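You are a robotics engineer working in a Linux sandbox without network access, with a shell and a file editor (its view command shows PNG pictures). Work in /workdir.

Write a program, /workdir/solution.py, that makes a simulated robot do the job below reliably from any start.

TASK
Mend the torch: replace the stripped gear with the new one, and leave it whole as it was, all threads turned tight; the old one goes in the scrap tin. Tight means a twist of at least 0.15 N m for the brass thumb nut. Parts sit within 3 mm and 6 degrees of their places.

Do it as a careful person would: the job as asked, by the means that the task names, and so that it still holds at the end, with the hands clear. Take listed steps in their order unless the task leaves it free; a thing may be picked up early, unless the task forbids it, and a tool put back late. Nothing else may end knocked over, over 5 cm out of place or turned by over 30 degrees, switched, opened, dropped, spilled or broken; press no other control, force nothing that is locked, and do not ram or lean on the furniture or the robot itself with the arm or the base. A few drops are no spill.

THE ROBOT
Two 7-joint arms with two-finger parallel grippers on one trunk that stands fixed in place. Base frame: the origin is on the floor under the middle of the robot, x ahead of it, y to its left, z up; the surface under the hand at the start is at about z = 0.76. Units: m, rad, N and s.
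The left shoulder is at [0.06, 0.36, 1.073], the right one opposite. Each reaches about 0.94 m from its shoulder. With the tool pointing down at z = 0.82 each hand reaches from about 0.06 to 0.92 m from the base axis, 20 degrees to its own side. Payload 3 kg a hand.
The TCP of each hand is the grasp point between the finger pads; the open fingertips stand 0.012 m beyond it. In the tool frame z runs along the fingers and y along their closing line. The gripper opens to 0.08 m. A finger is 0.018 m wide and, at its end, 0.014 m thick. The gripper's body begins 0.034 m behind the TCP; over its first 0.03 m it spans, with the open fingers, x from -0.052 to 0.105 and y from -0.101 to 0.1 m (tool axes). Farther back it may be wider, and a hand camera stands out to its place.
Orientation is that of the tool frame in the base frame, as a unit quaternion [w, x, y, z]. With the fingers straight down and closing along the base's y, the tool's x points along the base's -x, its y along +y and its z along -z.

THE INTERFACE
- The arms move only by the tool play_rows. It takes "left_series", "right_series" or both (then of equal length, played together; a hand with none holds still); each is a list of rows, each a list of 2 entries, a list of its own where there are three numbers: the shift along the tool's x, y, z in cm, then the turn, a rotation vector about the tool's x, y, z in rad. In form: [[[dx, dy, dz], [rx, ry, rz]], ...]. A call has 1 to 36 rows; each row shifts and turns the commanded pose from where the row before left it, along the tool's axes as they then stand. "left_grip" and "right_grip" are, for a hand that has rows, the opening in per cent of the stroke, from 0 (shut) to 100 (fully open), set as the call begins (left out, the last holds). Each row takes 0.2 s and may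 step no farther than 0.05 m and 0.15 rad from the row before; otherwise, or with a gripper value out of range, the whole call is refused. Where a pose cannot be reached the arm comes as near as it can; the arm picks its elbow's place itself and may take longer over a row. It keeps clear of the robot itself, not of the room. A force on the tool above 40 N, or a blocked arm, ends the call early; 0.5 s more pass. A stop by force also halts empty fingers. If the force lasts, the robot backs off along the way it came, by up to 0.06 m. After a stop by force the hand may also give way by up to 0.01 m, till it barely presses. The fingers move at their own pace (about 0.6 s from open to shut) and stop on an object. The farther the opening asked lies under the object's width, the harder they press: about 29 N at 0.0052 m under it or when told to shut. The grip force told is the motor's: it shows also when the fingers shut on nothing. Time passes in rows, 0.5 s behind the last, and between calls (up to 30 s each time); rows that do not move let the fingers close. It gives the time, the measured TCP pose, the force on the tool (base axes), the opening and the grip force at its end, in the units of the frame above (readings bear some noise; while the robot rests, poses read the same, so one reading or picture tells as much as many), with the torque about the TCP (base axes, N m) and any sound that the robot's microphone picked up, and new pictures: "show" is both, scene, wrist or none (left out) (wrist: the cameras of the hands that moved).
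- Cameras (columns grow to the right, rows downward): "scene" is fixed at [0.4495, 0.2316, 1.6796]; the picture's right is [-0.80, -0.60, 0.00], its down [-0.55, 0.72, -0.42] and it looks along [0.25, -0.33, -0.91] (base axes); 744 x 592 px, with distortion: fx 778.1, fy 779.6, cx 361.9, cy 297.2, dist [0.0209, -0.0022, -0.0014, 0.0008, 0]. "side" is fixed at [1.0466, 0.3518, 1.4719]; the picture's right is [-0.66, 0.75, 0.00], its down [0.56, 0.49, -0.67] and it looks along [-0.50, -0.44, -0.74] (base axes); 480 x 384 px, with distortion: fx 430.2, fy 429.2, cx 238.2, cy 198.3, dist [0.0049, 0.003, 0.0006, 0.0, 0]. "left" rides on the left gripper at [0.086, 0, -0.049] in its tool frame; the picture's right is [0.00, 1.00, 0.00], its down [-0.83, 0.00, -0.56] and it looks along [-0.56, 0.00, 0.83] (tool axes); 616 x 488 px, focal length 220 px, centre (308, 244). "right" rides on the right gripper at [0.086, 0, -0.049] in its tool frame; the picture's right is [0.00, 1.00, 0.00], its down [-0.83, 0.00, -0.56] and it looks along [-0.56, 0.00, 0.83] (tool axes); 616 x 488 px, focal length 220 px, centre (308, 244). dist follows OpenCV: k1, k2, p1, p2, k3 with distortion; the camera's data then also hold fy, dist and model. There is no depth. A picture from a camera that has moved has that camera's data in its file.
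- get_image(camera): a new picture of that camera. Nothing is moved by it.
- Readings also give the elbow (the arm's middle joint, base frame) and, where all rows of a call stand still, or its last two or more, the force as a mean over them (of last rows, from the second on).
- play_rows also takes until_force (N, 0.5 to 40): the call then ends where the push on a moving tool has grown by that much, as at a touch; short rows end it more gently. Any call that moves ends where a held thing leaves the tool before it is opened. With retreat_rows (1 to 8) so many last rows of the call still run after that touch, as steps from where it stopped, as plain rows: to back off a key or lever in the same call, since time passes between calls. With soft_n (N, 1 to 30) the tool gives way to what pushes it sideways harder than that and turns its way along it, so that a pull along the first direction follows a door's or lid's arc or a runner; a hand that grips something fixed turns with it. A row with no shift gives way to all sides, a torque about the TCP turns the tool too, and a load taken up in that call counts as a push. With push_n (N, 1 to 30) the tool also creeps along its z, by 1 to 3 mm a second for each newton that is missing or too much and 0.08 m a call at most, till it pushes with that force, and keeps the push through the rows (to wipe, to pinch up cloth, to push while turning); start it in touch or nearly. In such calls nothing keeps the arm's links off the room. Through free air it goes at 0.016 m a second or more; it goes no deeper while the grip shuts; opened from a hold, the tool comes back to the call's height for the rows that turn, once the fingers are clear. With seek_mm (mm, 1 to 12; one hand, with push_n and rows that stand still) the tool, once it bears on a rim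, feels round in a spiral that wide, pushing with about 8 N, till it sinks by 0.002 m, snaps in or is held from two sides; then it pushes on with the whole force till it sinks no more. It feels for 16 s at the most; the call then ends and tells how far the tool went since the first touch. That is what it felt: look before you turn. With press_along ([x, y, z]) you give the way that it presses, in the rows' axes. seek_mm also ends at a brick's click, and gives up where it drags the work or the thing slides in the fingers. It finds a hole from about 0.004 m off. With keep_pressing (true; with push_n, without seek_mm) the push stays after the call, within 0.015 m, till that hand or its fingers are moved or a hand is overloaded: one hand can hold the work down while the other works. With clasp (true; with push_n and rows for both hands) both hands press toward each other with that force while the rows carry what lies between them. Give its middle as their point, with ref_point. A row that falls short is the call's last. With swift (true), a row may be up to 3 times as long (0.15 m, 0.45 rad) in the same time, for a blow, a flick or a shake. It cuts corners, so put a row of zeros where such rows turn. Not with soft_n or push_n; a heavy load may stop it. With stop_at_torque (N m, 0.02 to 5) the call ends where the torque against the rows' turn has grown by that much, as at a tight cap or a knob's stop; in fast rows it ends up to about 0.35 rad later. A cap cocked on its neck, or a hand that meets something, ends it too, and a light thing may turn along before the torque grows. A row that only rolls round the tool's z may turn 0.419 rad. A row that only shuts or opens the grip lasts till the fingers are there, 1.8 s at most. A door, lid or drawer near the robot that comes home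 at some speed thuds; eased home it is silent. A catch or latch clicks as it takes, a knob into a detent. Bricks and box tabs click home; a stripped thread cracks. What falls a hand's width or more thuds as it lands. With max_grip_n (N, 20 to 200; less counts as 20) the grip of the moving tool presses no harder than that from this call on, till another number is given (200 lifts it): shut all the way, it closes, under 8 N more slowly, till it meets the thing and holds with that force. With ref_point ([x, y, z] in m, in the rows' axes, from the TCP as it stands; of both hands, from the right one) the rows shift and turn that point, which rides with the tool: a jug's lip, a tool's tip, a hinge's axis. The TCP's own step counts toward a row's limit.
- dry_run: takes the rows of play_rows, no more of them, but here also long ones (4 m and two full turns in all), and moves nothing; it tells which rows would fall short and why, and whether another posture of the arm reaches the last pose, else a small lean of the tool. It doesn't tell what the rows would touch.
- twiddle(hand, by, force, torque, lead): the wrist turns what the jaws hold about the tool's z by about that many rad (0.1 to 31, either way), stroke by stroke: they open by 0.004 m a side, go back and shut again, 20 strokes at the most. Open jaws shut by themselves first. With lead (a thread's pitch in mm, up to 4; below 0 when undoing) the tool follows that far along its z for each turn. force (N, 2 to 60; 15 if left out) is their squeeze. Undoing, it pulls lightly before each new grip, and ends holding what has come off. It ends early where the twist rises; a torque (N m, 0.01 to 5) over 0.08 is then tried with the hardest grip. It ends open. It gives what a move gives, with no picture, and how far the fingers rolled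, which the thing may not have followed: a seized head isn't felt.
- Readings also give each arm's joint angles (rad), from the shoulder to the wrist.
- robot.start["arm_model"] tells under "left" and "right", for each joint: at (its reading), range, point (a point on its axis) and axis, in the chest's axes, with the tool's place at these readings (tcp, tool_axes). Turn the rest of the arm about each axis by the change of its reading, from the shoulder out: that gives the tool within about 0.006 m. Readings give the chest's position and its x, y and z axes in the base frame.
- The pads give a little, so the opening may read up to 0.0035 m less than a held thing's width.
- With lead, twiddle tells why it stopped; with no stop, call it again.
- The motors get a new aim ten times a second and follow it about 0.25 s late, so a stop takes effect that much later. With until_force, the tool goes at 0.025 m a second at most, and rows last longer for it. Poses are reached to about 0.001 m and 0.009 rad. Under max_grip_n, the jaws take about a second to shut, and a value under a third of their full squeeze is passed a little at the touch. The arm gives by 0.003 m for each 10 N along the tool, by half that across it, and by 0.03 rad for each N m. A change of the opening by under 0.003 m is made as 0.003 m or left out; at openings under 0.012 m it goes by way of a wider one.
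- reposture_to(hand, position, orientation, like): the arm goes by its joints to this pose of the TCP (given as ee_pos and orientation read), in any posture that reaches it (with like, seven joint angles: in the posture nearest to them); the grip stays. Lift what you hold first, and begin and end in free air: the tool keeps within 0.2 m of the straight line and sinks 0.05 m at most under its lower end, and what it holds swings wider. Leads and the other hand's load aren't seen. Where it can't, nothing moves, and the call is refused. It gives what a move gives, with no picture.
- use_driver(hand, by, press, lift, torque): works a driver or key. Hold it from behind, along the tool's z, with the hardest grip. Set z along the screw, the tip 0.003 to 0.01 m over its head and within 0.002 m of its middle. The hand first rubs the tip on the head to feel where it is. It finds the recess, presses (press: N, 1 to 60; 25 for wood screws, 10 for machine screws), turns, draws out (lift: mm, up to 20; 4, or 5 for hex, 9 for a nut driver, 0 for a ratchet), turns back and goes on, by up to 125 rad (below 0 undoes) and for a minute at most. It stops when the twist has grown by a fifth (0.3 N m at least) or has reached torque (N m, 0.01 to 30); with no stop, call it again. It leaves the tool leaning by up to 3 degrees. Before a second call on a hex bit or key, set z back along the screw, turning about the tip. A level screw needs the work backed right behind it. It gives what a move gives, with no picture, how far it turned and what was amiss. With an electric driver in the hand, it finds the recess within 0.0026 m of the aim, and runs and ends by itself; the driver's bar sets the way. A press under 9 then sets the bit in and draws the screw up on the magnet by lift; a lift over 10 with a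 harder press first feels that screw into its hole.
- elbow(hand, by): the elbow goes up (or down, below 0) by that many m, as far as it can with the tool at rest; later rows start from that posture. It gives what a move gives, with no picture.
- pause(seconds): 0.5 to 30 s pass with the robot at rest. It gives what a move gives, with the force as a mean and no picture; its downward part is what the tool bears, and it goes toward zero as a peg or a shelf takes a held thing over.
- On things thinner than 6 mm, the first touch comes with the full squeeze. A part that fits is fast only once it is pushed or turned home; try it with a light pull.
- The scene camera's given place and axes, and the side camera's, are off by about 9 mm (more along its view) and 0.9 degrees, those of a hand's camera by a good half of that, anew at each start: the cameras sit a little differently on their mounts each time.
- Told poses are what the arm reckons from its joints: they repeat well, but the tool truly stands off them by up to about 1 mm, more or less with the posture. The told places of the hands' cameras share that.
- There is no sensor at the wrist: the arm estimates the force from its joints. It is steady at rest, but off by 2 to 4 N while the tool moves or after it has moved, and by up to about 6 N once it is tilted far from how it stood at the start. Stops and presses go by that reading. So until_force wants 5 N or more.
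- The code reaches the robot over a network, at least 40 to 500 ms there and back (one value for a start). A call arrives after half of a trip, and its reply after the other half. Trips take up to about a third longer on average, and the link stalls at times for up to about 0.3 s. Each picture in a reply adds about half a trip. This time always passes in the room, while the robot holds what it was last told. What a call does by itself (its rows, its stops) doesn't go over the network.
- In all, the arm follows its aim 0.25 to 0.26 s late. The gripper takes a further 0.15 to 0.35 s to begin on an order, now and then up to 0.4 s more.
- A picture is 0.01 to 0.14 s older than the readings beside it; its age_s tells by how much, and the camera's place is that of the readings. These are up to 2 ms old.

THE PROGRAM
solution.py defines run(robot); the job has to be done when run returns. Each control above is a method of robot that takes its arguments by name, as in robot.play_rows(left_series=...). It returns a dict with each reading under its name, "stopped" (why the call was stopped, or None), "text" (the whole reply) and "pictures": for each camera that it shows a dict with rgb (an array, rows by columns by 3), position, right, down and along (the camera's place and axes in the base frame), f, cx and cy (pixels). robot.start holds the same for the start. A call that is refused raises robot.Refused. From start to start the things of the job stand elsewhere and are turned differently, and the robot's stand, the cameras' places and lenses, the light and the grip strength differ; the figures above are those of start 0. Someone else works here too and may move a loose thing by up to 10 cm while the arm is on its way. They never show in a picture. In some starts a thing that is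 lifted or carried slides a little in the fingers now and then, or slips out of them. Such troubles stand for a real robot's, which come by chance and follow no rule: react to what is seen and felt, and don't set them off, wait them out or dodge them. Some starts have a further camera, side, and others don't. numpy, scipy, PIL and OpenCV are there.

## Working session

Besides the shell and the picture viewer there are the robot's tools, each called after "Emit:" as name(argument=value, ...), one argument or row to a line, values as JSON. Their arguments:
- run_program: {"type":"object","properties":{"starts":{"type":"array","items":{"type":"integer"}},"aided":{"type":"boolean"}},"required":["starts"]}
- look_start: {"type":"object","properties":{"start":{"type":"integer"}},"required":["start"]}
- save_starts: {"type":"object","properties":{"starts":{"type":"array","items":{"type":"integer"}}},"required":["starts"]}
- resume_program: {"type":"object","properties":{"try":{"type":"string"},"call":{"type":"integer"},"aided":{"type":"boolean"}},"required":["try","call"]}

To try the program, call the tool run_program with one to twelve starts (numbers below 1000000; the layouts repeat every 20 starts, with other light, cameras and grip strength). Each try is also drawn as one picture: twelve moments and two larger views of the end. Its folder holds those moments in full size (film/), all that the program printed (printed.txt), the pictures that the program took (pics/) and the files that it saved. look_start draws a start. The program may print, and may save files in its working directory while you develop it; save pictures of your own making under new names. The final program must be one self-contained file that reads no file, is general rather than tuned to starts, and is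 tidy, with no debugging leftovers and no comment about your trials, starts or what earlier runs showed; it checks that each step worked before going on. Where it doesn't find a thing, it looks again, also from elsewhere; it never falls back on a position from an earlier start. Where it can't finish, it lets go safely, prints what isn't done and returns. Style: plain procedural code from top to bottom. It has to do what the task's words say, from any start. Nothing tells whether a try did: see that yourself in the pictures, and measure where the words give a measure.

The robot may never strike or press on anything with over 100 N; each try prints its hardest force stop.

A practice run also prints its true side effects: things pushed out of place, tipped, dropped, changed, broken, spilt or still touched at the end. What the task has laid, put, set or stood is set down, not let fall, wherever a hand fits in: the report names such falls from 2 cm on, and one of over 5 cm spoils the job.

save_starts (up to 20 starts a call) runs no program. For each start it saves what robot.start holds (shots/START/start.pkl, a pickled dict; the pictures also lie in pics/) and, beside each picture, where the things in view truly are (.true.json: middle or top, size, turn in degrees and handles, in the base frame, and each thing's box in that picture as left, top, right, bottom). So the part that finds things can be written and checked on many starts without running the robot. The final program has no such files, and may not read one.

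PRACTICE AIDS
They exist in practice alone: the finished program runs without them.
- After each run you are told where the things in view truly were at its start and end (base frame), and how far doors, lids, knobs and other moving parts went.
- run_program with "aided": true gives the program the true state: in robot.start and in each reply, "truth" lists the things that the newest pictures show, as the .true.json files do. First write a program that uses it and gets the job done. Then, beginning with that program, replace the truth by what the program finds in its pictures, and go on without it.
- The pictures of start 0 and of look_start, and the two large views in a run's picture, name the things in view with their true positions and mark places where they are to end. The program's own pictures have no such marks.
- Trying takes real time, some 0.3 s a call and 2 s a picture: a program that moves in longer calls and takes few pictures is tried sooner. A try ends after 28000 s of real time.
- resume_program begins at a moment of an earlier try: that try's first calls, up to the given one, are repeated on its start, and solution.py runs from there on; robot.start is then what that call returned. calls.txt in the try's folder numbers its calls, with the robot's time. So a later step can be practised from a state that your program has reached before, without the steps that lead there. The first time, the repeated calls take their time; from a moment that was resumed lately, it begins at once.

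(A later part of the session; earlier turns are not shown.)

Emit:
run_program(
  starts=[1,2,3,4,6,7,8,9,13,14],
  aided=true,
)

```text
start 1: the program ran to its end; ended at 630 s after 276 calls; force stops 0; side effects: none; picture: runs/014_start1/film.png
truly, at the start (base frame, m): torch body middle [0.812, 0.137, 0.792], turned -92.0 degrees; new gear middle [0.822, -0.119, 0.769], turned -92.0 degrees; torch cover middle [0.811, 0.11, 0.798], turned -92.0 degrees; brass thumb nut middle [0.813, 0.169, 0.818], turned -92.0 degrees; brass thumb nut middle [0.808, 0.03, 0.818], turned -92.0 degrees; torch crank middle [0.809, 0.068, 0.842], turned -92.0 degrees; scrap top [0.926, -0.14, 0.764], turned 49.0 degrees; scrap tin middle [0.926, -0.14, 0.771], turned 49.0 degrees
truly, at the end (base frame, m): torch body middle [0.787, 0.159, 0.792], turned -89.0 degrees; small white gear middle [0.788, 0.17, 0.781], turned -91.0 degrees; new gear middle [0.788, 0.141, 0.781], turned -119.0 degrees; blue gear bridge middle [0.788, 0.156, 0.798], turned -88.0 degrees; torch cover middle [0.803, 0.328, 0.786], turned 0.0 degrees; brass thumb nut middle [0.819, 0.408, 0.767], turned 135.0 degrees; brass thumb nut middle [0.818, 0.447, 0.767], turned 148.0 degrees; torch crank middle [0.829, 0.343, 0.826], turned 95.0 degrees; stripped gear middle [0.728, 0.067, 0.769], turned -1.0 degrees; scrap top [0.926, -0.14, 0.764], turned 49.0 degrees
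truly, parts that move: dial turns from 0 (shut) to 355 (open) degrees: 0 at the start, 0 to 0 on the way, 0 at the end
ck1 survey  call 17 t=42 real=97
ck2 make_room  call 40 t=106 real=179
ck3 swing_crank  call 49 t=124 real=208
ck4 take_nuts_off  call 178 t=378 real=657
ck5 take_out cover call 190 t=405 real=690
ck6 take_out bridge call 202 t=428 real=719
ck7 take_out old gear call 214 t=454 real=753
ck8 mount_part new gear call 232 t=482 real=788
ck9 mount_part bridge call 250 t=507 real=822
Not done: the body is nowhere to be seen

start 2: the program ran to its end; ended at 1257 s after 700 calls; force stops 0; side effects: none; picture: runs/014_start2/film.png
truly, at the start (base frame, m): torch body middle [0.648, 0.189, 0.792], turned -119.0 degrees; new gear middle [0.723, 0.025, 0.769], turned -107.0 degrees; torch cover middle [0.635, 0.165, 0.798], turned -119.0 degrees; brass thumb nut middle [0.664, 0.218, 0.818], turned -119.0 degrees; brass thumb nut middle [0.597, 0.095, 0.818], turned -119.0 degrees; torch crank middle [0.615, 0.128, 0.842], turned -119.0 degrees; scrap top [0.683, -0.077, 0.764], turned -73.0 degrees; leaflet middle [0.831, 0.187, 0.905], turned -89.0 degrees; scrap tin middle [0.683, -0.077, 0.771], turned -73.0 degrees; dial middle [0.87, 0.47, 0.808], turned to 0.0 degrees (shut 0.0, open 355.0)
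truly, at the end (base frame, m): torch body middle [0.69, 0.162, 0.792], turned -124.0 degrees; new gear middle [0.68, 0.147, 0.781], turned 156.0 degrees; torch cover middle [0.675, 0.14, 0.798], turned -124.0 degrees; brass thumb nut middle [0.708, 0.189, 0.818], turned 163.0 degrees; brass thumb nut middle [0.63, 0.073, 0.818], turned 48.0 degrees; torch crank middle [0.652, 0.105, 0.842], turned -124.0 degrees; stripped gear middle [0.681, -0.073, 0.773], turned -130.0 degrees; scrap top [0.683, -0.077, 0.764], turned -73.0 degrees
truly, parts that move: dial turns from 0 (shut) to 355 (open) degrees: 0 at the start, 0 to 0 on the way, 0 at the end
ck1 survey  call 17 t=40 real=88
ck2 make_room  call 17 t=40 real=88
ck3 swing_crank  call 26 t=81 real=137
ck4 take_nuts_off  call 155 t=328 real=601
ck5 take_out cover call 167 t=355 real=635
ck6 take_out bridge call 179 t=379 real=658
ck7 take_out old gear call 191 t=404 real=687
ck8 mount_part new gear call 223 t=469 real=762
ck9 mount_part bridge call 241 t=498 real=798
ck10 mount_part cover call 261 t=528 real=845
ck11 screw_on tail nut call 345 t=704 real=1175
ck12 screw_on head nut call 663 t=1194 real=1997
ck13 swing_crank  call 681 t=1222 real=2032
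ck14 scrap_old_gear  call 696 t=1247 real=2058
ck15 slide_torch  call 696 t=1247 real=2058
Done.

start 3: the program ran to its end; ended at 1510 s after 784 calls; force stops 0; side effects: none; picture: runs/014_start3/film.png
truly, at the start (base frame, m): torch body middle [0.641, 0.174, 0.792], turned -102.0 degrees; new gear middle [0.686, 0.003, 0.769], turned -155.0 degrees; torch cover middle [0.635, 0.148, 0.798], turned -102.0 degrees; brass thumb nut middle [0.647, 0.206, 0.818], turned -102.0 degrees; brass thumb nut middle [0.619, 0.07, 0.818], turned -102.0 degrees; torch crank middle [0.627, 0.107, 0.842], turned -102.0 degrees; scrap top [0.684, -0.121, 0.764], turned -79.0 degrees; dial middle [0.87, 0.47, 0.808], turned to 0.0 degrees (shut 0.0, open 355.0); kitchen timer middle [0.87, 0.47, 0.777], turned -110.0 degrees; leaflet middle [0.816, 0.108, 0.905], turned -88.0 degrees; scrap tin middle [0.684, -0.121, 0.771], turned -79.0 degrees
truly, at the end (base frame, m): torch body middle [0.687, 0.146, 0.792], turned -115.0 degrees; new gear middle [0.679, 0.13, 0.781], turned 89.0 degrees; torch cover middle [0.675, 0.121, 0.798], turned -115.0 degrees; brass thumb nut middle [0.7, 0.175, 0.818], turned -150.0 degrees; brass thumb nut middle [0.642, 0.049, 0.818], turned -99.0 degrees; torch crank middle [0.659, 0.083, 0.842], turned -113.0 degrees; stripped gear middle [0.726, 0.104, 0.769], turned -10.0 degrees; scrap top [0.684, -0.121, 0.764], turned -79.0 degrees
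truly, parts that move: dial turns from 0 (shut) to 355 (open) degrees: 0 at the start, 0 to 0 on the way, 0 at the end
ck1 survey  call 17 t=44 real=81
ck2 make_room  call 17 t=44 real=82
ck3 swing_crank  call 26 t=83 real=132
ck4 take_nuts_off  call 155 t=373 real=637
ck5 take_out cover call 167 t=405 real=679
ck6 take_out bridge call 179 t=432 real=715
ck7 take_out old gear call 191 t=459 real=746
ck8 mount_part new gear call 209 t=491 real=790
ck9 mount_part bridge call 227 t=523 real=826
ck10 mount_part cover call 247 t=559 real=880
ck11 screw_on tail nut call 349 t=789 real=1289
ck12 screw_on head nut call 761 t=1454 real=2371
ck13 swing_crank  call 770 t=1472 real=2398
Not done: the old gear is nowhere to be seen

start 4: the program ran to its end; ended at 1557 s after 831 calls; force stops 0; side effects: none; picture: runs/014_start4/film.png
truly, at the start (base frame, m): torch body middle [0.673, 0.082, 0.792], turned -93.0 degrees; new gear middle [0.669, -0.134, 0.769], turned -86.0 degrees; torch cover middle [0.671, 0.055, 0.798], turned -93.0 degrees; brass thumb nut middle [0.674, 0.114, 0.818], turned -93.0 degrees; brass thumb nut middle [0.667, -0.025, 0.818], turned -93.0 degrees; torch crank middle [0.669, 0.013, 0.842], turned -93.0 degrees; scrap top [0.679, -0.259, 0.764], turned -159.0 degrees; scrap tin middle [0.679, -0.259, 0.771], turned -159.0 degrees; leaflet middle [0.81, 0.053, 0.905], turned -90.0 degrees
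truly, at the end (base frame, m): torch body middle [0.694, 0.04, 0.792], turned -103.0 degrees; new gear middle [0.69, 0.023, 0.781], turned -54.0 degrees; big black gear middle [0.681, -0.012, 0.808], turned -7.0 degrees; torch cover middle [0.688, 0.013, 0.798], turned -103.0 degrees; brass thumb nut middle [0.702, 0.072, 0.818], turned 31.0 degrees; brass thumb nut middle [0.669, -0.064, 0.818], turned 167.0 degrees; torch crank middle [0.697, -0.014, 0.842], turned -7.0 degrees; stripped gear middle [0.594, -0.21, 0.769], turned -90.0 degrees; scrap top [0.679, -0.259, 0.764], turned -159.0 degrees; scrap tin middle [0.679, -0.259, 0.771], turned -159.0 degrees
truly, parts that move: dial turns from 0 (shut) to 355 (open) degrees: 0 at the start, 0 to 0 on the way, 0 at the end; table spoon drawer slides from 0 (shut) to 160 (open) mm: 0 at the start, 0 to 0 on the way, 0 at the end
ck1 survey  call 17 t=44 real=91
ck2 make_room  call 38 t=103 real=162
ck3 swing_crank  call 47 t=124 real=200
ck4 take_nuts_off  call 176 t=416 real=710
ck5 take_out cover call 188 t=445 real=753
ck6 take_out bridge call 200 t=473 real=790
ck7 take_out old gear call 212 t=502 real=822
ck8 mount_part new gear call 230 t=536 real=862
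ck9 mount_part bridge call 268 t=604 real=946
ck10 mount_part cover call 288 t=642 real=1007
ck11 screw_on tail nut call 372 t=842 real=1372
Not done: there is no room to turn the head nut

start 6: the program ran to its end; ended at 585 s after 268 calls; force stops 0; side effects: none; picture: runs/014_start6/film.png
truly, at the start (base frame, m): torch body middle [0.703, 0.248, 0.792], turned -103.0 degrees; new gear middle [0.657, -0.022, 0.769], turned 133.0 degrees; torch cover middle [0.697, 0.222, 0.798], turned -103.0 degrees; brass thumb nut middle [0.711, 0.28, 0.818], turned -103.0 degrees; brass thumb nut middle [0.679, 0.145, 0.818], turned -103.0 degrees; torch crank middle [0.688, 0.181, 0.842], turned -103.0 degrees; scrap top [0.656, -0.154, 0.764], turned -121.0 degrees; scrap tin middle [0.656, -0.154, 0.771], turned -121.0 degrees; leaflet middle [0.889, 0.045, 0.905], turned -93.0 degrees
truly, at the end (base frame, m): torch body middle [0.699, 0.244, 0.792], turned -97.0 degrees; new gear middle [0.697, 0.226, 0.781], turned 84.0 degrees; blue gear bridge middle [0.697, 0.251, 0.801], turned -78.0 degrees; torch cover middle [0.704, 0.427, 0.786], turned 180.0 degrees; brass thumb nut middle [0.614, 0.368, 0.767], turned 20.0 degrees; brass thumb nut middle [0.628, 0.047, 0.767], turned 105.0 degrees; torch crank middle [0.679, 0.411, 0.826], turned -84.0 degrees; stripped gear middle [0.703, -0.093, 0.769], turned -120.0 degrees; scrap top [0.656, -0.154, 0.764], turned -121.0 degrees; scrap tin middle [0.656, -0.154, 0.771], turned -121.0 degrees
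truly, parts that move: dial turns from 0 (shut) to 355 (open) degrees: 0 at the start, 0 to 0 on the way, 0 at the end
ck1 survey  call 17 t=44 real=86
ck2 make_room  call 17 t=44 real=87
ck3 swing_crank  call 26 t=78 real=128
ck4 take_nuts_off  call 154 t=359 real=628
ck5 take_out cover call 166 t=389 real=665
ck6 take_out bridge call 178 t=416 real=694
ck7 take_out old gear call 190 t=444 real=726
ck8 mount_part new gear call 210 t=482 real=773
Not done: the bridge could not be picked up

start 7: the program ran to its end; ended at 1132 s after 664 calls; force stops 0; side effects: none; picture: runs/014_start7/film.png
truly, at the start (base frame, m): torch body middle [0.66, 0.316, 0.792], turned -107.0 degrees; new gear middle [0.623, -0.073, 0.769], turned 69.0 degrees; torch cover middle [0.652, 0.29, 0.798], turned -107.0 degrees; brass thumb nut middle [0.669, 0.347, 0.818], turned -107.0 degrees; brass thumb nut middle [0.628, 0.214, 0.818], turned -107.0 degrees; torch crank middle [0.639, 0.25, 0.842], turned -107.0 degrees; scrap top [0.636, 0.107, 0.764], turned 85.0 degrees; scrap tin middle [0.636, 0.107, 0.771], turned 85.0 degrees; leaflet middle [0.827, 0.19, 0.905], turned -90.0 degrees
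truly, at the end (base frame, m): torch body middle [0.688, 0.292, 0.792], turned -126.0 degrees; new gear middle [0.678, 0.278, 0.781], turned -12.0 degrees; big black gear middle [0.657, 0.248, 0.808], turned -124.0 degrees; torch cover middle [0.671, 0.27, 0.798], turned -126.0 degrees; brass thumb nut middle [0.707, 0.319, 0.818], turned 50.0 degrees; brass thumb nut middle [0.626, 0.206, 0.818], turned 74.0 degrees; torch crank middle [0.648, 0.236, 0.842], turned -124.0 degrees; stripped gear middle [0.627, 0.114, 0.773], turned 58.0 degrees; scrap top [0.633, 0.107, 0.764], turned 85.0 degrees
truly, parts that move: dial turns from 0 (shut) to 355 (open) degrees: 0 at the start, 0 to 0 on the way, 0 at the end
ck1 survey  call 17 t=40 real=94
ck2 make_room  call 17 t=40 real=95
ck3 swing_crank  call 26 t=76 real=136
ck4 take_nuts_off  call 154 t=321 real=608
ck5 take_out cover call 166 t=346 real=645
ck6 take_out bridge call 178 t=370 real=673
ck7 take_out old gear call 190 t=396 real=697
ck8 mount_part new gear call 208 t=424 real=730
ck9 mount_part bridge call 226 t=453 real=770
ck10 mount_part cover call 246 t=484 real=822
ck11 screw_on tail nut call 330 t=656 real=1157
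ck12 screw_on head nut call 632 t=1072 real=1855
ck13 swing_crank  call 641 t=1088 real=1877
ck14 scrap_old_gear  call 660 t=1124 real=1914
ck15 slide_torch  call 660 t=1124 real=1914
Done.

start 8: the program ran to its end; ended at 1142 s after 576 calls; force stops 0; side effects: none; picture: runs/014_start8/film.png
truly, at the start (base frame, m): torch body middle [0.711, 0.318, 0.792], turned -87.0 degrees; new gear middle [0.671, 0.011, 0.769], turned -133.0 degrees; torch cover middle [0.712, 0.291, 0.798], turned -87.0 degrees; brass thumb nut middle [0.709, 0.351, 0.818], turned -87.0 degrees; brass thumb nut middle [0.716, 0.212, 0.818], turned -87.0 degrees; torch crank middle [0.715, 0.249, 0.842], turned -87.0 degrees; scrap top [0.746, -0.09, 0.764], turned 101.0 degrees; scrap tin middle [0.746, -0.09, 0.771], turned 101.0 degrees
truly, at the end (base frame, m): torch body middle [0.749, 0.294, 0.792], turned -100.0 degrees; new gear middle [0.746, 0.277, 0.781], turned 56.0 degrees; torch cover middle [0.744, 0.267, 0.798], turned -100.0 degrees; brass thumb nut middle [0.755, 0.326, 0.818], turned -125.0 degrees; brass thumb nut middle [0.73, 0.19, 0.818], turned -63.0 degrees; torch crank middle [0.737, 0.227, 0.842], turned -99.0 degrees; stripped gear middle [0.741, -0.09, 0.773], turned -69.0 degrees; scrap top [0.746, -0.09, 0.764], turned 101.0 degrees
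truly, parts that move: dial turns from 0 (shut) to 355 (open) degrees: 0 at the start, 0 to 0 on the way, 0 at the end
ck1 survey  call 17 t=41 real=105
ck2 make_room  call 17 t=41 real=105
ck3 swing_crank  call 26 t=78 real=152
ck4 take_nuts_off  call 155 t=339 real=626
ck5 take_out cover call 167 t=367 real=663
ck6 take_out bridge call 179 t=392 real=688
ck7 take_out old gear call 191 t=420 real=719
ck8 mount_part new gear call 209 t=455 real=773
ck9 mount_part bridge call 247 t=514 real=848
ck10 mount_part cover call 267 t=547 real=902
ck11 screw_on tail nut call 351 t=735 real=1261
ck12 screw_on head nut call 547 t=1083 real=1855
ck13 swing_crank  call 556 t=1099 real=1878
ck14 scrap_old_gear  call 572 t=1132 real=1907
ck15 slide_torch  call 572 t=1132 real=1907
Done.

start 9: the program ran to its end; ended at 1055 s after 519 calls; force stops 0; side effects: none; picture: runs/014_start9/film.png
truly, at the start (base frame, m): torch body middle [0.771, 0.154, 0.792], turned -96.0 degrees; new gear middle [0.68, 0.056, 0.769], turned 138.0 degrees; torch cover middle [0.768, 0.127, 0.798], turned -96.0 degrees; brass thumb nut middle [0.775, 0.186, 0.818], turned -96.0 degrees; brass thumb nut middle [0.76, 0.048, 0.818], turned -96.0 degrees; torch crank middle [0.764, 0.085, 0.842], turned -96.0 degrees; scrap top [0.792, -0.049, 0.764], turned -104.0 degrees; scrap tin middle [0.792, -0.049, 0.771], turned -104.0 degrees
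truly, at the end (base frame, m): torch body middle [0.771, 0.129, 0.792], turned -93.0 degrees; new gear middle [0.77, 0.112, 0.781], turned -179.0 degrees; torch cover middle [0.77, 0.101, 0.798], turned -93.0 degrees; brass thumb nut middle [0.773, 0.161, 0.818], turned 155.0 degrees; brass thumb nut middle [0.766, 0.023, 0.818], turned 115.0 degrees; torch crank middle [0.769, 0.06, 0.842], turned -91.0 degrees; stripped gear middle [0.789, -0.05, 0.773], turned -119.0 degrees; scrap top [0.792, -0.049, 0.764], turned -104.0 degrees
truly, parts that move: dial turns from 0 (shut) to 355 (open) degrees: 0 at the start, 0 to 0 on the way, 0 at the end
ck1 survey  call 17 t=42 real=97
ck2 make_room  call 38 t=98 real=158
ck3 swing_crank  call 47 t=116 real=191
ck4 take_nuts_off  call 175 t=372 real=660
ck5 take_out cover call 187 t=399 real=693
ck6 take_out bridge call 199 t=422 real=716
ck7 take_out old gear call 211 t=448 real=741
ck8 mount_part new gear call 229 t=477 real=779
ck9 mount_part bridge call 265 t=533 real=856
ck10 mount_part cover call 305 t=596 real=958
ck11 screw_on tail nut call 389 t=771 real=1275
ck12 screw_on head nut call 479 t=957 real=1607
ck13 swing_crank  call 488 t=974 real=1627
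Not done: the old gear lies where no hand can get at it

start 13: the program ran to its end; ended at 1258 s after 750 calls; force stops 0; side effects: none; picture: runs/014_start13/film.png
truly, at the start (base frame, m): torch body middle [0.636, 0.166, 0.792], turned -105.0 degrees; new gear middle [0.69, -0.068, 0.769], turned -95.0 degrees; torch cover middle [0.629, 0.14, 0.798], turned -105.0 degrees; brass thumb nut middle [0.644, 0.198, 0.818], turned -105.0 degrees; brass thumb nut middle [0.607, 0.064, 0.818], turned -105.0 degrees; torch crank middle [0.617, 0.1, 0.842], turned -105.0 degrees; scrap top [0.619, -0.167, 0.764], turned 101.0 degrees; scrap tin middle [0.619, -0.167, 0.771], turned 101.0 degrees; pepper mill middle [0.97, -0.15, 0.85], turned 90.0 degrees; leaflet middle [0.835, 0.141, 0.905], turned -93.0 degrees; salt shaker middle [0.99, -0.07, 0.804], turned 90.0 degrees
truly, at the end (base frame, m): torch body middle [0.706, 0.114, 0.792], turned -127.0 degrees; new gear middle [0.696, 0.101, 0.781], turned 138.0 degrees; big black gear middle [0.674, 0.071, 0.808], turned -29.0 degrees; torch cover middle [0.69, 0.092, 0.798], turned -127.0 degrees; brass thumb nut middle [0.726, 0.14, 0.818], turned -63.0 degrees; brass thumb nut middle [0.643, 0.029, 0.818], turned 55.0 degrees; torch crank middle [0.688, 0.064, 0.842], turned -29.0 degrees; stripped gear middle [0.731, 0.449, 0.769], turned -90.0 degrees; scrap top [0.619, -0.167, 0.764], turned 101.0 degrees; scrap tin middle [0.619, -0.167, 0.771], turned 101.0 degrees
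truly, parts that move: dial turns from 0 (shut) to 355 (open) degrees: 0 at the start, 0 to 0 on the way, 0 at the end
ck1 survey  call 17 t=40 real=91
ck2 make_room  call 17 t=40 real=91
ck3 swing_crank  call 26 t=75 real=132
ck4 take_nuts_off  call 155 t=329 real=608
ck5 take_out cover call 167 t=356 real=651
ck6 take_out bridge call 179 t=380 real=676
ck7 take_out old gear call 191 t=406 real=700
ck8 mount_part new gear call 209 t=440 real=734
ck9 mount_part bridge call 227 t=469 real=778
ck10 mount_part cover call 247 t=501 real=832
ck11 screw_on tail nut call 331 t=680 real=1178
Not done: there is no room to turn the head nut

start 14: the program ran to its end; ended at 740 s after 366 calls; force stops 0; side effects: none; picture: runs/014_start14/film.png
truly, at the start (base frame, m): torch body middle [0.775, 0.265, 0.792], turned -91.0 degrees; new gear middle [0.813, 0.1, 0.769], turned -51.0 degrees; torch cover middle [0.775, 0.238, 0.798], turned -91.0 degrees; brass thumb nut middle [0.776, 0.298, 0.818], turned -91.0 degrees; brass thumb nut middle [0.774, 0.159, 0.818], turned -91.0 degrees; torch crank middle [0.775, 0.196, 0.842], turned -91.0 degrees; scrap top [0.878, -0.039, 0.764], turned 10.0 degrees; scrap tin middle [0.878, -0.039, 0.771], turned 10.0 degrees
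truly, at the end (base frame, m): torch body middle [0.785, 0.267, 0.792], turned -88.0 degrees; new gear middle [0.786, 0.249, 0.781], turned -77.0 degrees; torch cover middle [0.786, 0.24, 0.798], turned -87.0 degrees; brass thumb nut middle [0.784, 0.299, 0.821], turned 143.0 degrees; brass thumb nut middle [0.79, 0.16, 0.823], turned 154.0 degrees; torch crank middle [0.788, 0.198, 0.842], turned -88.0 degrees; stripped gear middle [0.872, -0.041, 0.773], turned 15.0 degrees; scrap top [0.878, -0.039, 0.764], turned 10.0 degrees
truly, parts that move: dial turns from 0 (shut) to 355 (open) degrees: 0 at the start, 0 to 0 on the way, 0 at the end
ck1 survey  call 17 t=43 real=101
ck2 make_room  call 29 t=83 real=147
ck3 swing_crank  call 38 t=100 real=178
ck4 take_nuts_off  call 167 t=357 real=636
ck5 take_out cover call 179 t=385 real=672
ck6 take_out bridge call 191 t=410 real=698
ck7 take_out old gear call 203 t=436 real=731
ck8 mount_part new gear call 221 t=466 real=769
ck9 mount_part bridge call 239 t=495 real=804
ck10 mount_part cover call 259 t=527 real=854
ck11 screw_on tail nut call 289 t=578 real=926
ck12 screw_on head nut call 331 t=663 real=1075
ck13 swing_crank  call 340 t=680 real=1100
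Not done: the old gear lies where no hand can get at it
```

```bash
cd /workdir; sed -n '/> screw_on tail nut/,/< screw_on/p' runs/014_start2/log.txt | cut -c1-200 | sed 's/stopped in row//; s/(left hand)://' | grep -v "nut q=" | grep -v " 0.032  " | grep -v "n=[123]  " | head -90
```

```text
> screw_on tail nut
  > pick tail nut
    > grasp left tail nut
      > find left tail nut
      < find True 1s
      #265 [539] l n=8  {'until_force': 7} (579.3 -20.0 778.5 y75.4) F=[0.3, -0.3, 0.1] Tz=0.41 w=0.0323 g=0.0  
      #266 [540] l n=1 0 {'max_grip_n': 50} (579.3 -20.0 778.4 y75.4) F=[0.2, -0.3, 0.2] Tz=0.41 w=0.0239 g=37.5  
    < grasp True 9s
    > lift left tail nut
      #267 [542] l n=5   (579.4 -19.2 798.1 y75.4) F=[-0.6, 1.2, -1.8] Tz=-0.02 w=0.0239 g=36.9  
      look@268 held tail nut err [ 1.   0.7 -0.3]  tilt 0 w=0.0239
    < lift True 4s
  > insert tail nut (79.5 0.0 57.2 y170.1)
    #269 [546] l n=11   (603.8 87.3 865.2 y59.3) F=[0.5, -0.4, -0.5] Tz=0.22 w=0.0239 g=37.4  
    > find left body
      look@270 held tail nut err [ 1.1  1.7 -0.2]  tilt 0 w=0.0239
      fit@270 body q=0.95 (633.1 163.6 760.6 y-110.6) d=[-1.8 -0.3  0.6  1.8  6.3  2.7] err [0.6 1.8 0.7] 0.4 tilt 0
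    < find True 2s
    look@272 held tail nut err [1.1 1.6 0.3]  tilt 0 w=0.0239
    fit@272 body q=0.95 (633.2 163.6 760.3 y-110.7) d=[-0.   0.1 -0.3 -0.   1.2 -0.9] err [0.7 1.8 0.5] 0.3 tilt 0
    #273 [550] l n=5  {'until_force': 7} (604.4 88.7 846.8 y59.9) F=[0.5, -0.2, 0.4] Tz=0.29 w=0.0239 g=36.9  
    look@274 held tail nut err [ 0.6  1.1 -0.1]  tilt 0 w=0.0239
    fit@274 body q=0.95 (632.8 163.5 760.5 y-110.5) d=[ 0.2 -0.3  0.2 -1.3 -0.5  3.5] err [0.2 1.8 0.7] 0.5 tilt 0
    #276 [554] l n=4  {'until_force': 7} (604.8 88.6 835.3 y60.0) F=[-1.6, -0.9, 3.8] Tz=0.36 w=0.0239 g=37.3  
  < insert True 16s
  > tighten tail nut 6.2000
    #277 [557] l n=12  {'push_n': 10, 'stop_at_torque': 0.25} (605.5 88.1 834.3 y155.9) F=[-1.7, -1.4, 9.3] Tz=0.19 w=0.0239 g=36.8  
    #279 [562] l n=13   (604.9 88.8 839.6 y59.7) F=[1.1, -0.4, -0.9] Tz=0.04 w=0.0319 g=0.1  
    fit@280 body q=0.86 (634.7 164.1 760.7 y-110.1) d=[-1.2  1.6  0.3  2.1  4.5  6.1] err [1.  1.4 1. ] -0.1 tilt 0
    #282 [565] l n=1 0 {'max_grip_n': 50} (606.6 87.8 833.1 y59.8) F=[1.4, -1.5, -0.6] Tz=0.1 w=0.0236 g=36.8  
    #283 [572] l n=12  {'push_n': 10, 'stop_at_torque': 0.25} (607.0 87.6 831.2 y156.0) F=[-0.1, -0.5, -0.5] Tz=0.46 w=0.0232 g=37.0 STOP:  12  the torque grew by the amount 
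    #285 [576] l n=13   (606.6 86.7 841.3 y60.1) F=[1.1, 0.3, 0.2] Tz=0.08 w=0.0323 g=0.1  
    fit@286 body q=0.86 (635.5 163.9 760.7 y-109.5) d=[-0.1  0.8  0.  -0.2  3.  10.8] err [0.5 2.3 1.1] 0.5 tilt 0
    #288 [579] l n=1 0 {'max_grip_n': 50} (608.4 88.3 832.1 y60.5) F=[-0.5, -0.9, 0.3] Tz=0.13 w=0.0239 g=37.4  
    #289 [586] l n=12  {'push_n': 10, 'stop_at_torque': 0.25} (609.1 87.4 829.8 y155.6) F=[0.0, -0.3, 9.7] Tz=0.22 w=0.0232 g=37.1  
    #291 [590] l n=13   (608.1 88.5 834.5 y60.5) F=[1.2, 1.5, -2.0] Tz=0.21 w=0.0323 g=0.0  
    fit@292 body q=0.83 (636.4 164.3 760.8 y-109.1) d=[-0.7  0.8  0.1 -0.3  0.7  7.1] err [0.2 1.8 1.2] -0.1 tilt 0
    #294 [594] l n=1 0 {'max_grip_n': 50} (610.1 87.5 832.0 y60.0) F=[1.2, 0.7, -0.5] Tz=0.22 w=0.0239 g=37.1  
    #295 [598] l n=12  {'push_n': 10, 'stop_at_torque': 0.25} (610.5 87.0 831.0 y156.0) F=[-2.7, 0.9, 10.1] Tz=0.25 w=0.0239 g=37.4  
    #297 [602] l n=13   (610.1 87.3 835.8 y60.1) F=[0.6, 0.2, -0.5] Tz=0.18 w=0.0319 g=0.1  
    fit@298 body q=0.85 (637.1 164.3 761.0 y-108.8) d=[-0.2  0.7  0.2 -1.4  0.4  5.4] err [-0.2  2.8  1.4] 0.2 tilt 0
    #300 [606] l n=1 0 {'max_grip_n': 50} (610.2 87.8 831.6 y60.0) F=[-0.2, 0.1, 0.1] Tz=0.2 w=0.0239 g=37.2  
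    #301 [610] l n=12  {'push_n': 10, 'stop_at_torque': 0.25} (610.8 86.8 830.4 y155.9) F=[-1.4, 0.8, 7.9] Tz=0.17 w=0.0239 g=37.0  
    #303 [615] l n=13   (611.3 88.1 836.5 y60.1) F=[0.2, 0.4, -1.1] Tz=0.06 w=0.0319 g=0.0  
    fit@304 body q=0.84 (637.3 163.7 760.8 y-108.6) d=[ 0.5  0.4 -0.3 -0.5  0.   4. ] err [-0.1  2.3  1.2] 0.4 tilt 0
    #306 [618] l n=1 0 {'max_grip_n': 50} (611.5 88.3 830.5 y59.9) F=[1.4, 1.6, -0.3] Tz=0.2 w=0.0232 g=36.9  
    #307 [622] l n=12  {'push_n': 10, 'stop_at_torque': 0.25} (611.3 86.7 829.2 y156.1) F=[-2.8, -0.1, 9.8] Tz=0.17 w=0.0232 g=37.2  
    #309 [628] l n=13   (611.4 87.6 834.3 y60.0) F=[0.0, 0.6, -0.7] Tz=0.05 w=0.0319 g=0.1  
    fit@310 body q=0.82 (638.6 163.3 760.7 y-108.3) d=[-0.   1.3 -0.   0.6 -0.6  5.1] err [0.  1.9 1.1] 0.7 tilt 0
    #312 [631] l n=1 0 {'max_grip_n': 50} (612.4 86.7 829.4 y60.0) F=[-0.5, 0.1, 0.6] Tz=0.26 w=0.0239 g=36.9  
    #313 [635] l n=12  {'push_n': 10, 'stop_at_torque': 0.25} (613.0 85.8 828.4 y156.0) F=[-3.0, -0.3, 8.6] Tz=0.11 w=0.0239 g=37.2  
    #315 [640] l n=13   (613.6 86.4 834.1 y60.3) F=[0.6, 0.6, -1.0] Tz=0.17 w=0.0319 g=0.1  
    fit@316 body q=0.80 (639.2 162.7 760.7 y-108.0) d=[ 0.3  0.8 -0.  -0.1 -0.4  5.4] err [0.6 1.4 1.1] 0.0 tilt 0
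    #318 [643] l n=1 0 {'max_grip_n': 50} (613.2 86.0 829.9 y59.8) F=[1.2, -0.2, 0.8] Tz=0.23 w=0.0239 g=36.5  
    #319 [649] l n=27  {'push_n': 10, 'stop_at_torque': 0.25} (614.3 85.1 829.1 y-31.8) F=[-0.2, 0.4, 9.3] Tz=0.13 w=0.0239 g=37.7  
    #321 [652] l n=5   (613.9 86.3 833.7 y60.1) F=[1.5, 0.1, -1.2] Tz=0.13 w=0.0319 g=0.1  
    fit@322 body q=0.80 (639.5 162.5 760.5 y-107.8) d=[ 0.2  0.3 -0.1  0.1 -0.   3.6] err [0.7 2.2 0.9] 0.2 tilt 0
    #324 [656] l n=1 0 {'max_grip_n': 50} (615.1 86.1 828.5 y60.0) F=[0.0, -1.1, 0.8] Tz=0.08 w=0.0236 g=36.5  
    #325 [664] l n=27  {'push_n': 10, 'stop_at_torque': 0.25} (615.9 84.6 827.2 y-14.8) F=[-0.6, -0.2, -0.6] Tz=0.25 w=0.0232 g=37.4 STOP:  23  the torque grew by the amount 
    #327 [667] l n=5   (616.6 84.8 837.3 y60.3) F=[-0.1, 0.9, -0.7] Tz=0.17 w=0.0323 g=0.1  
    fit@328 body q=0.86 (639.9 161.9 760.6 y-107.6) d=[ 0.4  0.5  0.1  0.3 -0.5  2.7] err [1.  1.7 1. ] 0.4 tilt 0
    #330 [671] l n=1 0 {'max_grip_n': 50} (615.7 84.7 828.7 y59.8) F=[-0.2, -0.8, 1.0] Tz=0.21 w=0.0232 g=37.1  
    #331 [677] l n=27  {'push_n': 10, 'stop_at_torque': 0.25} (615.9 84.1 827.9 y-32.0) F=[0.1, 0.0, 9.0] Tz=0.22 w=0.0232 g=36.9  
    #333 [680] l n=6   (615.8 85.7 832.5 y60.3) F=[1.2, -0.4, -0.6] Tz=0.16 w=0.0319 g=0.0  
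    fit@334 body q=0.82 (639.7 162.1 760.6 y-107.4) d=[-0.1 -0.2  0.  -0.5  0.8  4.1] err [-0.2  1.8  1. ] 0.6 tilt 0
    #336 [683] l n=1 0 {'max_grip_n': 50} (615.5 85.1 828.4 y59.9) F=[1.0, 0.5, -0.6] Tz=0.14 w=0.0239 g=36.8  
    #337 [689] l n=27  {'push_n': 10, 'stop_at_torque': 0.25} (616.7 83.3 827.8 y-8.9) F=[-0.5, -0.5, 0.3] Tz=0.11 w=0.0239 g=37.0 STOP:  21  the torque grew by the amount as
    #339 [692] l n=4   (616.8 84.1 837.9 y60.3) F=[0.6, 1.3, -1.4] Tz=-0.04 w=0.0319 g=0.0  
    fit@340 body q=0.85 (640.0 161.4 760.6 y-106.8) d=[ 0.6  0.5  0.  -0.3  1.2 10.5] err [0.8 2.2 1.1] 0.2 tilt 0
    #342 [695] l n=1 0 {'max_grip_n': 50} (616.6 83.9 828.1 y60.3) F=[0.9, -0.8, 1.1] Tz=0.41 w=0.0239 g=37.2  
    #343 [701] l n=27  {'push_n': 10, 'stop_at_torque': 0.25} (618.4 83.1 825.0 y3.8) F=[-0.8, -1.6, 0.3] Tz=0.0 w=0.0236 g=37.0 STOP:  18  the torque grew by the amount aske
    #345 [704] l n=5   (618.1 83.6 875.4 y3.9) F=[0.5, -0.5, -1.5] Tz=-0.03 w=0.0315 g=0.2  
< screw_on None 330s
```

```bash
cd /workdir && cat > tl.sh <<'E'
# tl.sh run pattern : compact tighten log
sed -n "/> tighten $2/,/< screw_on/p" runs/$1/log.txt | grep -v "nut q=" | grep "push_n\|body q" | sed "s/{'push_n': 10, 'stop_at_torque': 0.25}//; s/stopped in row//; s/(left hand)://; s/the torque grew.*/TQ/; s/d=\[.*\] err/err/; s/ tilt 0//; s/^ *//; s/g=[0-9.]* *//" | paste - - | cut -c1-220
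E
bash tl.sh 014_start2 head | head -30; echo; bash tl.sh 014_start2 head | tail -8; echo; bash tl.sh 014_start14 tail;  bash tl.sh 014_start14 head; echo; bash tl.sh 014_start9 head
```

```text
#367 [799] l n=4   (695.5 196.2 833.7 y-25.8) F=[-2.6, 1.2, 8.7] Tz=0.16 w=0.0239 	fit@370 body q=0.72 (662.7 147.6 759.3 y-124.3) err [ 0.9  0.9 -0.5] -0.3
#373 [808] l n=3   (695.6 196.1 833.5 y-26.3) F=[-4.1, 2.1, 9.4] Tz=0.11 w=0.0232 	fit@376 body q=0.71 (662.3 147.5 759.5 y-124.2) err [ 0.5 -0.2 -0.3] -0.2
#379 [815] l n=3   (695.4 196.4 834.2 y-2.2) F=[-0.3, 1.5, 0.3] Tz=0.07 w=0.0239 STOP:  3  TQ	fit@382 body q=0.73 (662.6 147.2 759.6 y-124.2) err [ 0.7  0.5 -0.2] -0.2
#385 [823] l n=3   (696.0 195.7 833.6 y-26.1) F=[-1.7, 2.4, 10.4] Tz=0.22 w=0.0232 	fit@388 body q=0.75 (662.6 146.9 759.6 y-124.2) err [ 0.8  0.2 -0.2] -0.2
#391 [830] l n=3   (695.6 195.8 833.9 y-25.7) F=[-5.1, 2.0, 11.9] Tz=0.27 w=0.0239 	fit@394 body q=0.73 (662.7 146.8 759.5 y-124.3) err [ 0.9  0.1 -0.3] -0.3
#397 [839] l n=3   (696.5 195.3 833.6 y-26.2) F=[-0.5, 0.4, 11.4] Tz=0.2 w=0.0232 	fit@400 body q=0.75 (663.2 146.5 759.6 y-124.3) err [ 0.5  0.8 -0.2] -0.3
#403 [847] l n=3   (697.0 194.3 833.9 y-25.9) F=[-2.5, 1.8, 10.3] Tz=0.06 w=0.0239 	fit@406 body q=0.72 (664.0 145.7 759.6 y-124.4) err [ 0.2  0.9 -0.2] -0.4
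#409 [855] l n=3   (697.9 193.7 834.0 y-26.1) F=[0.6, 1.1, 8.2] Tz=0.19 w=0.0232 	fit@412 body q=0.75 (664.3 145.2 759.6 y-124.3) err [ 0.5  0.5 -0.2] -0.3
#415 [863] l n=3   (697.2 194.1 833.7 y-26.1) F=[-4.2, 0.0, 10.4] Tz=0.17 w=0.0239 	fit@418 body q=0.69 (664.4 145.1 759.7 y-124.4) err [ 0.6  0.4 -0.1] -0.4
#421 [871] l n=3   (697.9 193.5 833.2 y-26.2) F=[-1.1, -0.2, 7.9] Tz=0.06 w=0.0232 	fit@424 body q=0.74 (665.1 144.5 759.8 y-124.3) err [ 0.3 -0.2 -0. ] -0.3
#427 [879] l n=3   (697.9 193.6 833.1 y-26.2) F=[-3.9, 0.5, 12.0] Tz=0.12 w=0.0239 	fit@430 body q=0.69 (665.0 144.7 759.8 y-124.3) err [ 0.2 -0.  -0. ] -0.3
#433 [887] l n=3   (698.2 193.4 832.3 y-26.1) F=[-2.5, 0.1, 10.5] Tz=0.22 w=0.0232 	fit@436 body q=0.73 (665.0 144.7 759.7 y-124.3) err [ 0.2  1.  -0.1] -0.3
#439 [895] l n=3   (698.1 193.6 833.1 y-26.2) F=[-4.0, 0.0, 11.8] Tz=0.1 w=0.0239 	fit@442 body q=0.74 (665.5 144.4 759.7 y-124.3) err [ 0.7  0.7 -0.1] -0.3
#445 [902] l n=3   (699.0 192.9 832.5 y-26.1) F=[-4.7, 0.9, 10.7] Tz=0.03 w=0.0232 	fit@448 body q=0.73 (665.8 143.7 759.7 y-124.3) err [ 0.  -0.  -0.1] -0.3
#451 [910] l n=3   (699.5 192.6 832.9 y-26.6) F=[-4.5, 0.1, 11.2] Tz=0.09 w=0.0239 	fit@454 body q=0.73 (666.0 143.8 759.6 y-124.3) err [ 0.2  0.1 -0.2] -0.3
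#457 [918] l n=3   (699.8 191.9 832.1 y-26.0) F=[-1.9, -0.8, 10.4] Tz=0.09 w=0.0232 	fit@460 body q=0.75 (666.0 143.6 759.7 y-124.3) err [ 0.2 -0.1 -0.1] -0.3
#463 [925] l n=3   (699.1 192.3 832.4 y-26.2) F=[-2.0, 0.8, 9.0] Tz=0.1 w=0.0239 	fit@466 body q=0.68 (666.4 143.4 759.5 y-124.3) err [ 0.6  0.7 -0.3] -0.3
#469 [933] l n=3   (700.1 191.6 831.9 y-25.9) F=[-1.1, -0.4, 10.2] Tz=0.16 w=0.0236 	fit@472 body q=0.71 (666.1 143.1 759.9 y-124.3) err [0.3 0.4 0.1] -0.3
#475 [941] l n=3   (700.1 191.8 830.8 y-26.2) F=[-0.6, 0.2, 7.7] Tz=0.1 w=0.0232 	fit@478 body q=0.74 (666.3 143.0 759.6 y-124.4) err [ 0.5  0.3 -0.2] -0.4
#481 [948] l n=3   (699.3 191.8 831.6 y-26.5) F=[-4.7, -0.1, 11.3] Tz=0.19 w=0.0239 	fit@484 body q=0.74 (666.6 142.9 759.8 y-124.3) err [ 0.9  0.2 -0.1] -0.3
#487 [956] l n=3   (699.3 191.8 831.7 y-20.4) F=[-3.2, 2.2, 10.2] Tz=0.12 w=0.0232 	fit@490 body q=0.76 (667.0 142.6 759.5 y-124.3) err [ 0.2 -0.1 -0.3] -0.3
#493 [964] l n=3   (700.2 191.5 831.2 y-20.3) F=[-4.5, 1.3, 10.4] Tz=0.12 w=0.0232 	fit@496 body q=0.73 (667.3 142.3 759.6 y-124.3) err [ 0.5  0.6 -0.2] -0.3
#499 [971] l n=3   (700.6 191.2 831.4 y-20.6) F=[-1.5, 0.9, 11.9] Tz=0.24 w=0.0239 	fit@502 body q=0.72 (667.1 142.3 759.7 y-124.3) err [ 0.3  0.6 -0.1] -0.3
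#505 [979] l n=2   (700.8 191.1 831.1 y-20.5) F=[-2.7, 0.3, 10.3] Tz=0.12 w=0.0239 	fit@508 body q=0.76 (667.9 142.2 759.6 y-124.4) err [ 0.2  0.4 -0.2] 0.6
#511 [986] l n=3   (701.5 190.9 830.9 y-20.7) F=[-4.4, 0.2, 10.7] Tz=0.18 w=0.0232 	fit@514 body q=0.76 (667.9 142.2 759.6 y-124.5) err [ 0.2  0.4 -0.2] 0.5
#517 [994] l n=3   (701.4 190.9 830.5 y-20.3) F=[-0.3, 0.6, 8.0] Tz=0.28 w=0.0232 	fit@520 body q=0.74 (668.0 142.0 759.6 y-124.4) err [ 0.3  0.3 -0.1] 0.6
#523 [1002] l n=3   (701.3 190.8 830.8 y-20.7) F=[-2.6, 1.3, 9.3] Tz=0.02 w=0.0239 	fit@526 body q=0.73 (668.2 141.8 759.5 y-124.4) err [ 0.4  0.1 -0.2] 0.6
#529 [1009] l n=3   (701.6 190.4 830.6 y-20.8) F=[-5.3, 0.2, 11.0] Tz=0.04 w=0.0239 	fit@532 body q=0.75 (668.9 141.6 759.5 y-124.5) err [ 0.2  0.8 -0.3] 0.5
#535 [1016] l n=3   (702.5 190.1 830.3 y-20.9) F=[-2.5, 0.5, 9.3] Tz=0.04 w=0.0232 	fit@538 body q=0.73 (669.1 141.3 759.4 y-124.6) err [ 0.5  0.6 -0.4] 0.4
#541 [1024] l n=3   (703.1 189.7 829.8 y-20.9) F=[-1.3, 1.7, 8.5] Tz=0.1 w=0.0232 	fit@544 body q=0.68 (669.2 141.5 759.6 y-124.6) err [ 0.6  0.7 -0.3] 0.4

#619 [1127] l n=12   (705.1 189.4 828.5 y-20.2) F=[-3.8, 1.4, 9.4] Tz=0.11 w=0.0232 	fit@622 body q=0.73 (670.6 140.7 760.4 y-125.1) err [-0.9  0.8  0.3] -0.1
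#625 [1137] l n=12   (705.7 188.4 828.8 y-20.0) F=[-2.0, -0.9, 9.8] Tz=0.0 w=0.0232 	fit@628 body q=0.69 (670.8 140.1 760.1 y-124.7) err [-0.8  0.3  0. ] 0.3
#631 [1146] l n=12   (706.0 188.7 828.9 y-20.8) F=[-0.7, 1.5, 9.4] Tz=0.32 w=0.0232 	fit@634 body q=0.68 (671.3 140.2 760.2 y-124.8) err [-0.3  0.3  0.1] 0.2
#637 [1156] l n=12   (706.1 188.9 829.0 y-20.7) F=[-1.0, 1.8, 9.5] Tz=0.03 w=0.0232 	fit@640 body q=0.73 (671.8 140.3 760.1 y-124.7) err [0.2 0.5 0.1] 0.3
#643 [1166] l n=12   (706.6 188.6 828.2 y-20.3) F=[-1.1, 0.6, 11.4] Tz=0.24 w=0.0232 	fit@646 body q=0.66 (672.8 140.2 760.1 y-124.8) err [0.2 0.3 0.1] 0.2
#649 [1174] l n=11   (707.1 188.4 828.0 y-14.9) F=[-5.6, 1.7, 11.7] Tz=0.15 w=0.0232 	fit@652 body q=0.72 (672.8 140.2 760.0 y-124.8) err [ 0.2  0.3 -0. ] 0.2
#655 [1184] l n=10   (707.2 188.3 828.6 y-11.9) F=[1.0, -0.5, -1.0] Tz=0.15 w=0.0232 STOP:  10  TQ	fit@658 body q=0.70 (674.1 139.0 759.8 y-123.6) err [ 0.   0.5 -0.2] 0.4
#661 [1191] l n=11   (707.7 187.9 828.9 y16.6) F=[-0.8, -0.4, 0.9] Tz=0.14 w=0.0232 STOP:  3  TQ	

#275 [558] l n=12   (787.4 161.4 832.9 y167.6) F=[-2.4, -0.2, 8.2] Tz=-0.06 w=0.024 	fit@278 body q=0.82 (783.1 241.5 760.7 y-86.0) err [0.3 1.5 0.9] -0.0
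#281 [567] l n=12   (787.4 161.7 833.8 y54.4) F=[-0.9, -0.5, 1.9] Tz=0.0 w=0.0235 STOP:  2  TQ	fit@284 body q=0.84 (783.0 241.7 760.6 y-86.0) err [0.1 0.6 0.7] 1.0
#287 [575] l n=12   (788.0 161.5 833.1 y20.9) F=[-0.4, 1.4, 2.4] Tz=0.26 w=0.0238 STOP:  3  TQ	
#305 [608] l n=12   (780.1 299.8 833.4 y178.1) F=[-1.9, -0.5, 9.4] Tz=0.16 w=0.0232 	fit@308 body q=0.69 (784.8 241.1 759.6 y-86.2) err [ 1.   1.  -0.3] 0.8
#311 [622] l n=12   (780.6 299.8 832.2 y177.5) F=[-1.9, -0.7, 8.5] Tz=-0.15 w=0.0238 	fit@314 body q=0.67 (785.5 241.3 759.4 y-86.4) err [ 0.9  1.2 -0.5] 0.6
#317 [634] l n=12   (782.3 300.0 831.3 y177.6) F=[-1.0, 0.8, 9.1] Tz=-0.11 w=0.024 	fit@320 body q=0.68 (786.2 241.3 759.7 y-86.8) err [ 0.7  1.3 -0.2] 0.2
#323 [649] l n=12   (783.3 299.6 831.5 y177.8) F=[-0.4, 2.7, 1.1] Tz=0.13 w=0.0232 STOP:  12  TQ	fit@326 body q=0.72 (786.7 240.9 759.5 y-87.0) err [ 1.3  0.9 -0.4] -0.0
#329 [660] l n=12   (783.3 299.9 830.9 y-28.7) F=[-0.2, 1.5, 1.6] Tz=-0.1 w=0.0235 STOP:  6  TQ	

#405 [801] l n=12   (758.5 163.7 834.0 y-20.5) F=[-0.4, -1.3, -0.5] Tz=-0.03 w=0.023 STOP:  6  TQ	fit@408 body q=0.79 (761.1 104.6 759.3 y-89.1) err [ 0.7 -0.4 -0.5] -0.1
#411 [812] l n=12   (760.1 163.6 832.8 y166.8) F=[-2.6, 2.9, 8.0] Tz=-0.03 w=0.0242 	fit@414 body q=0.75 (762.8 104.5 758.9 y-89.3) err [ 1.4 -0.5 -0.8] 0.7
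#417 [826] l n=12   (761.5 163.1 831.5 y166.8) F=[-1.4, 1.6, 9.4] Tz=-0.02 w=0.023 	fit@420 body q=0.75 (763.1 103.8 759.2 y-89.7) err [ 0.9 -0.2 -0.6] 0.3
#423 [839] l n=12   (762.6 162.5 831.3 y166.6) F=[-0.3, -0.6, 10.0] Tz=-0.06 w=0.0238 	fit@426 body q=0.79 (764.0 103.3 759.3 y-90.1) err [ 1.1 -0.7 -0.5] -0.1
#429 [852] l n=12   (764.7 162.3 830.4 y167.0) F=[-0.2, -0.7, 8.5] Tz=0.1 w=0.0242 	fit@432 body q=0.75 (765.1 102.8 759.5 y-90.4) err [ 1.3 -0.2 -0.3] -0.4
#435 [867] l n=12   (764.6 162.2 829.9 y167.1) F=[-0.5, 3.2, 9.1] Tz=0.03 w=0.023 	fit@438 body q=0.75 (765.6 102.6 759.3 y-90.4) err [ 0.8 -0.4 -0.5] 0.6
#441 [882] l n=12   (767.2 160.8 828.8 y166.7) F=[3.9, 1.4, 8.9] Tz=0.03 w=0.023 	fit@444 body q=0.79 (766.7 101.6 759.1 y-91.1) err [ 1.2 -0.4 -0.6] -0.1
#447 [894] l n=9   (767.6 160.5 829.2 y-131.7) F=[0.8, -0.4, 8.8] Tz=0.04 w=0.0238 	fit@450 body q=0.76 (767.4 101.2 759.0 y-91.3) err [ 1.  -0.8 -0.7] -0.3
#453 [910] l n=27   (769.2 160.0 828.6 y-21.7) F=[0.1, 0.8, 9.3] Tz=0.03 w=0.023 	fit@456 body q=0.72 (768.3 101.1 758.9 y-91.6) err [ 1.1  0.1 -0.8] 0.4
#459 [921] l n=27   (769.5 159.9 829.0 y45.5) F=[2.0, 1.7, 0.4] Tz=0.12 w=0.0242 STOP:  8  TQ	fit@462 body q=0.76 (768.9 100.7 758.9 y-91.8) err [ 0.7 -0.4 -0.8] 0.2
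#465 [933] l n=27   (770.9 159.6 827.6 y-21.4) F=[-1.4, 1.7, 10.3] Tz=0.08 w=0.023 	fit@468 body q=0.73 (770.0 100.6 759.0 y-92.1) err [ 0.9 -0.5 -0.7] -0.1
#471 [945] l n=27   (772.0 159.4 828.2 y28.2) F=[0.2, 1.0, 1.1] Tz=0.04 w=0.0242 STOP:  14  TQ	fit@474 body q=0.76 (770.6 100.2 759.1 y-92.5) err [ 0.7 -0.8 -0.6] 0.5
#477 [954] l n=27   (773.0 159.1 828.9 y37.9) F=[0.9, 0.9, -0.7] Tz=0.01 w=0.0238 STOP:  10  TQ	
```

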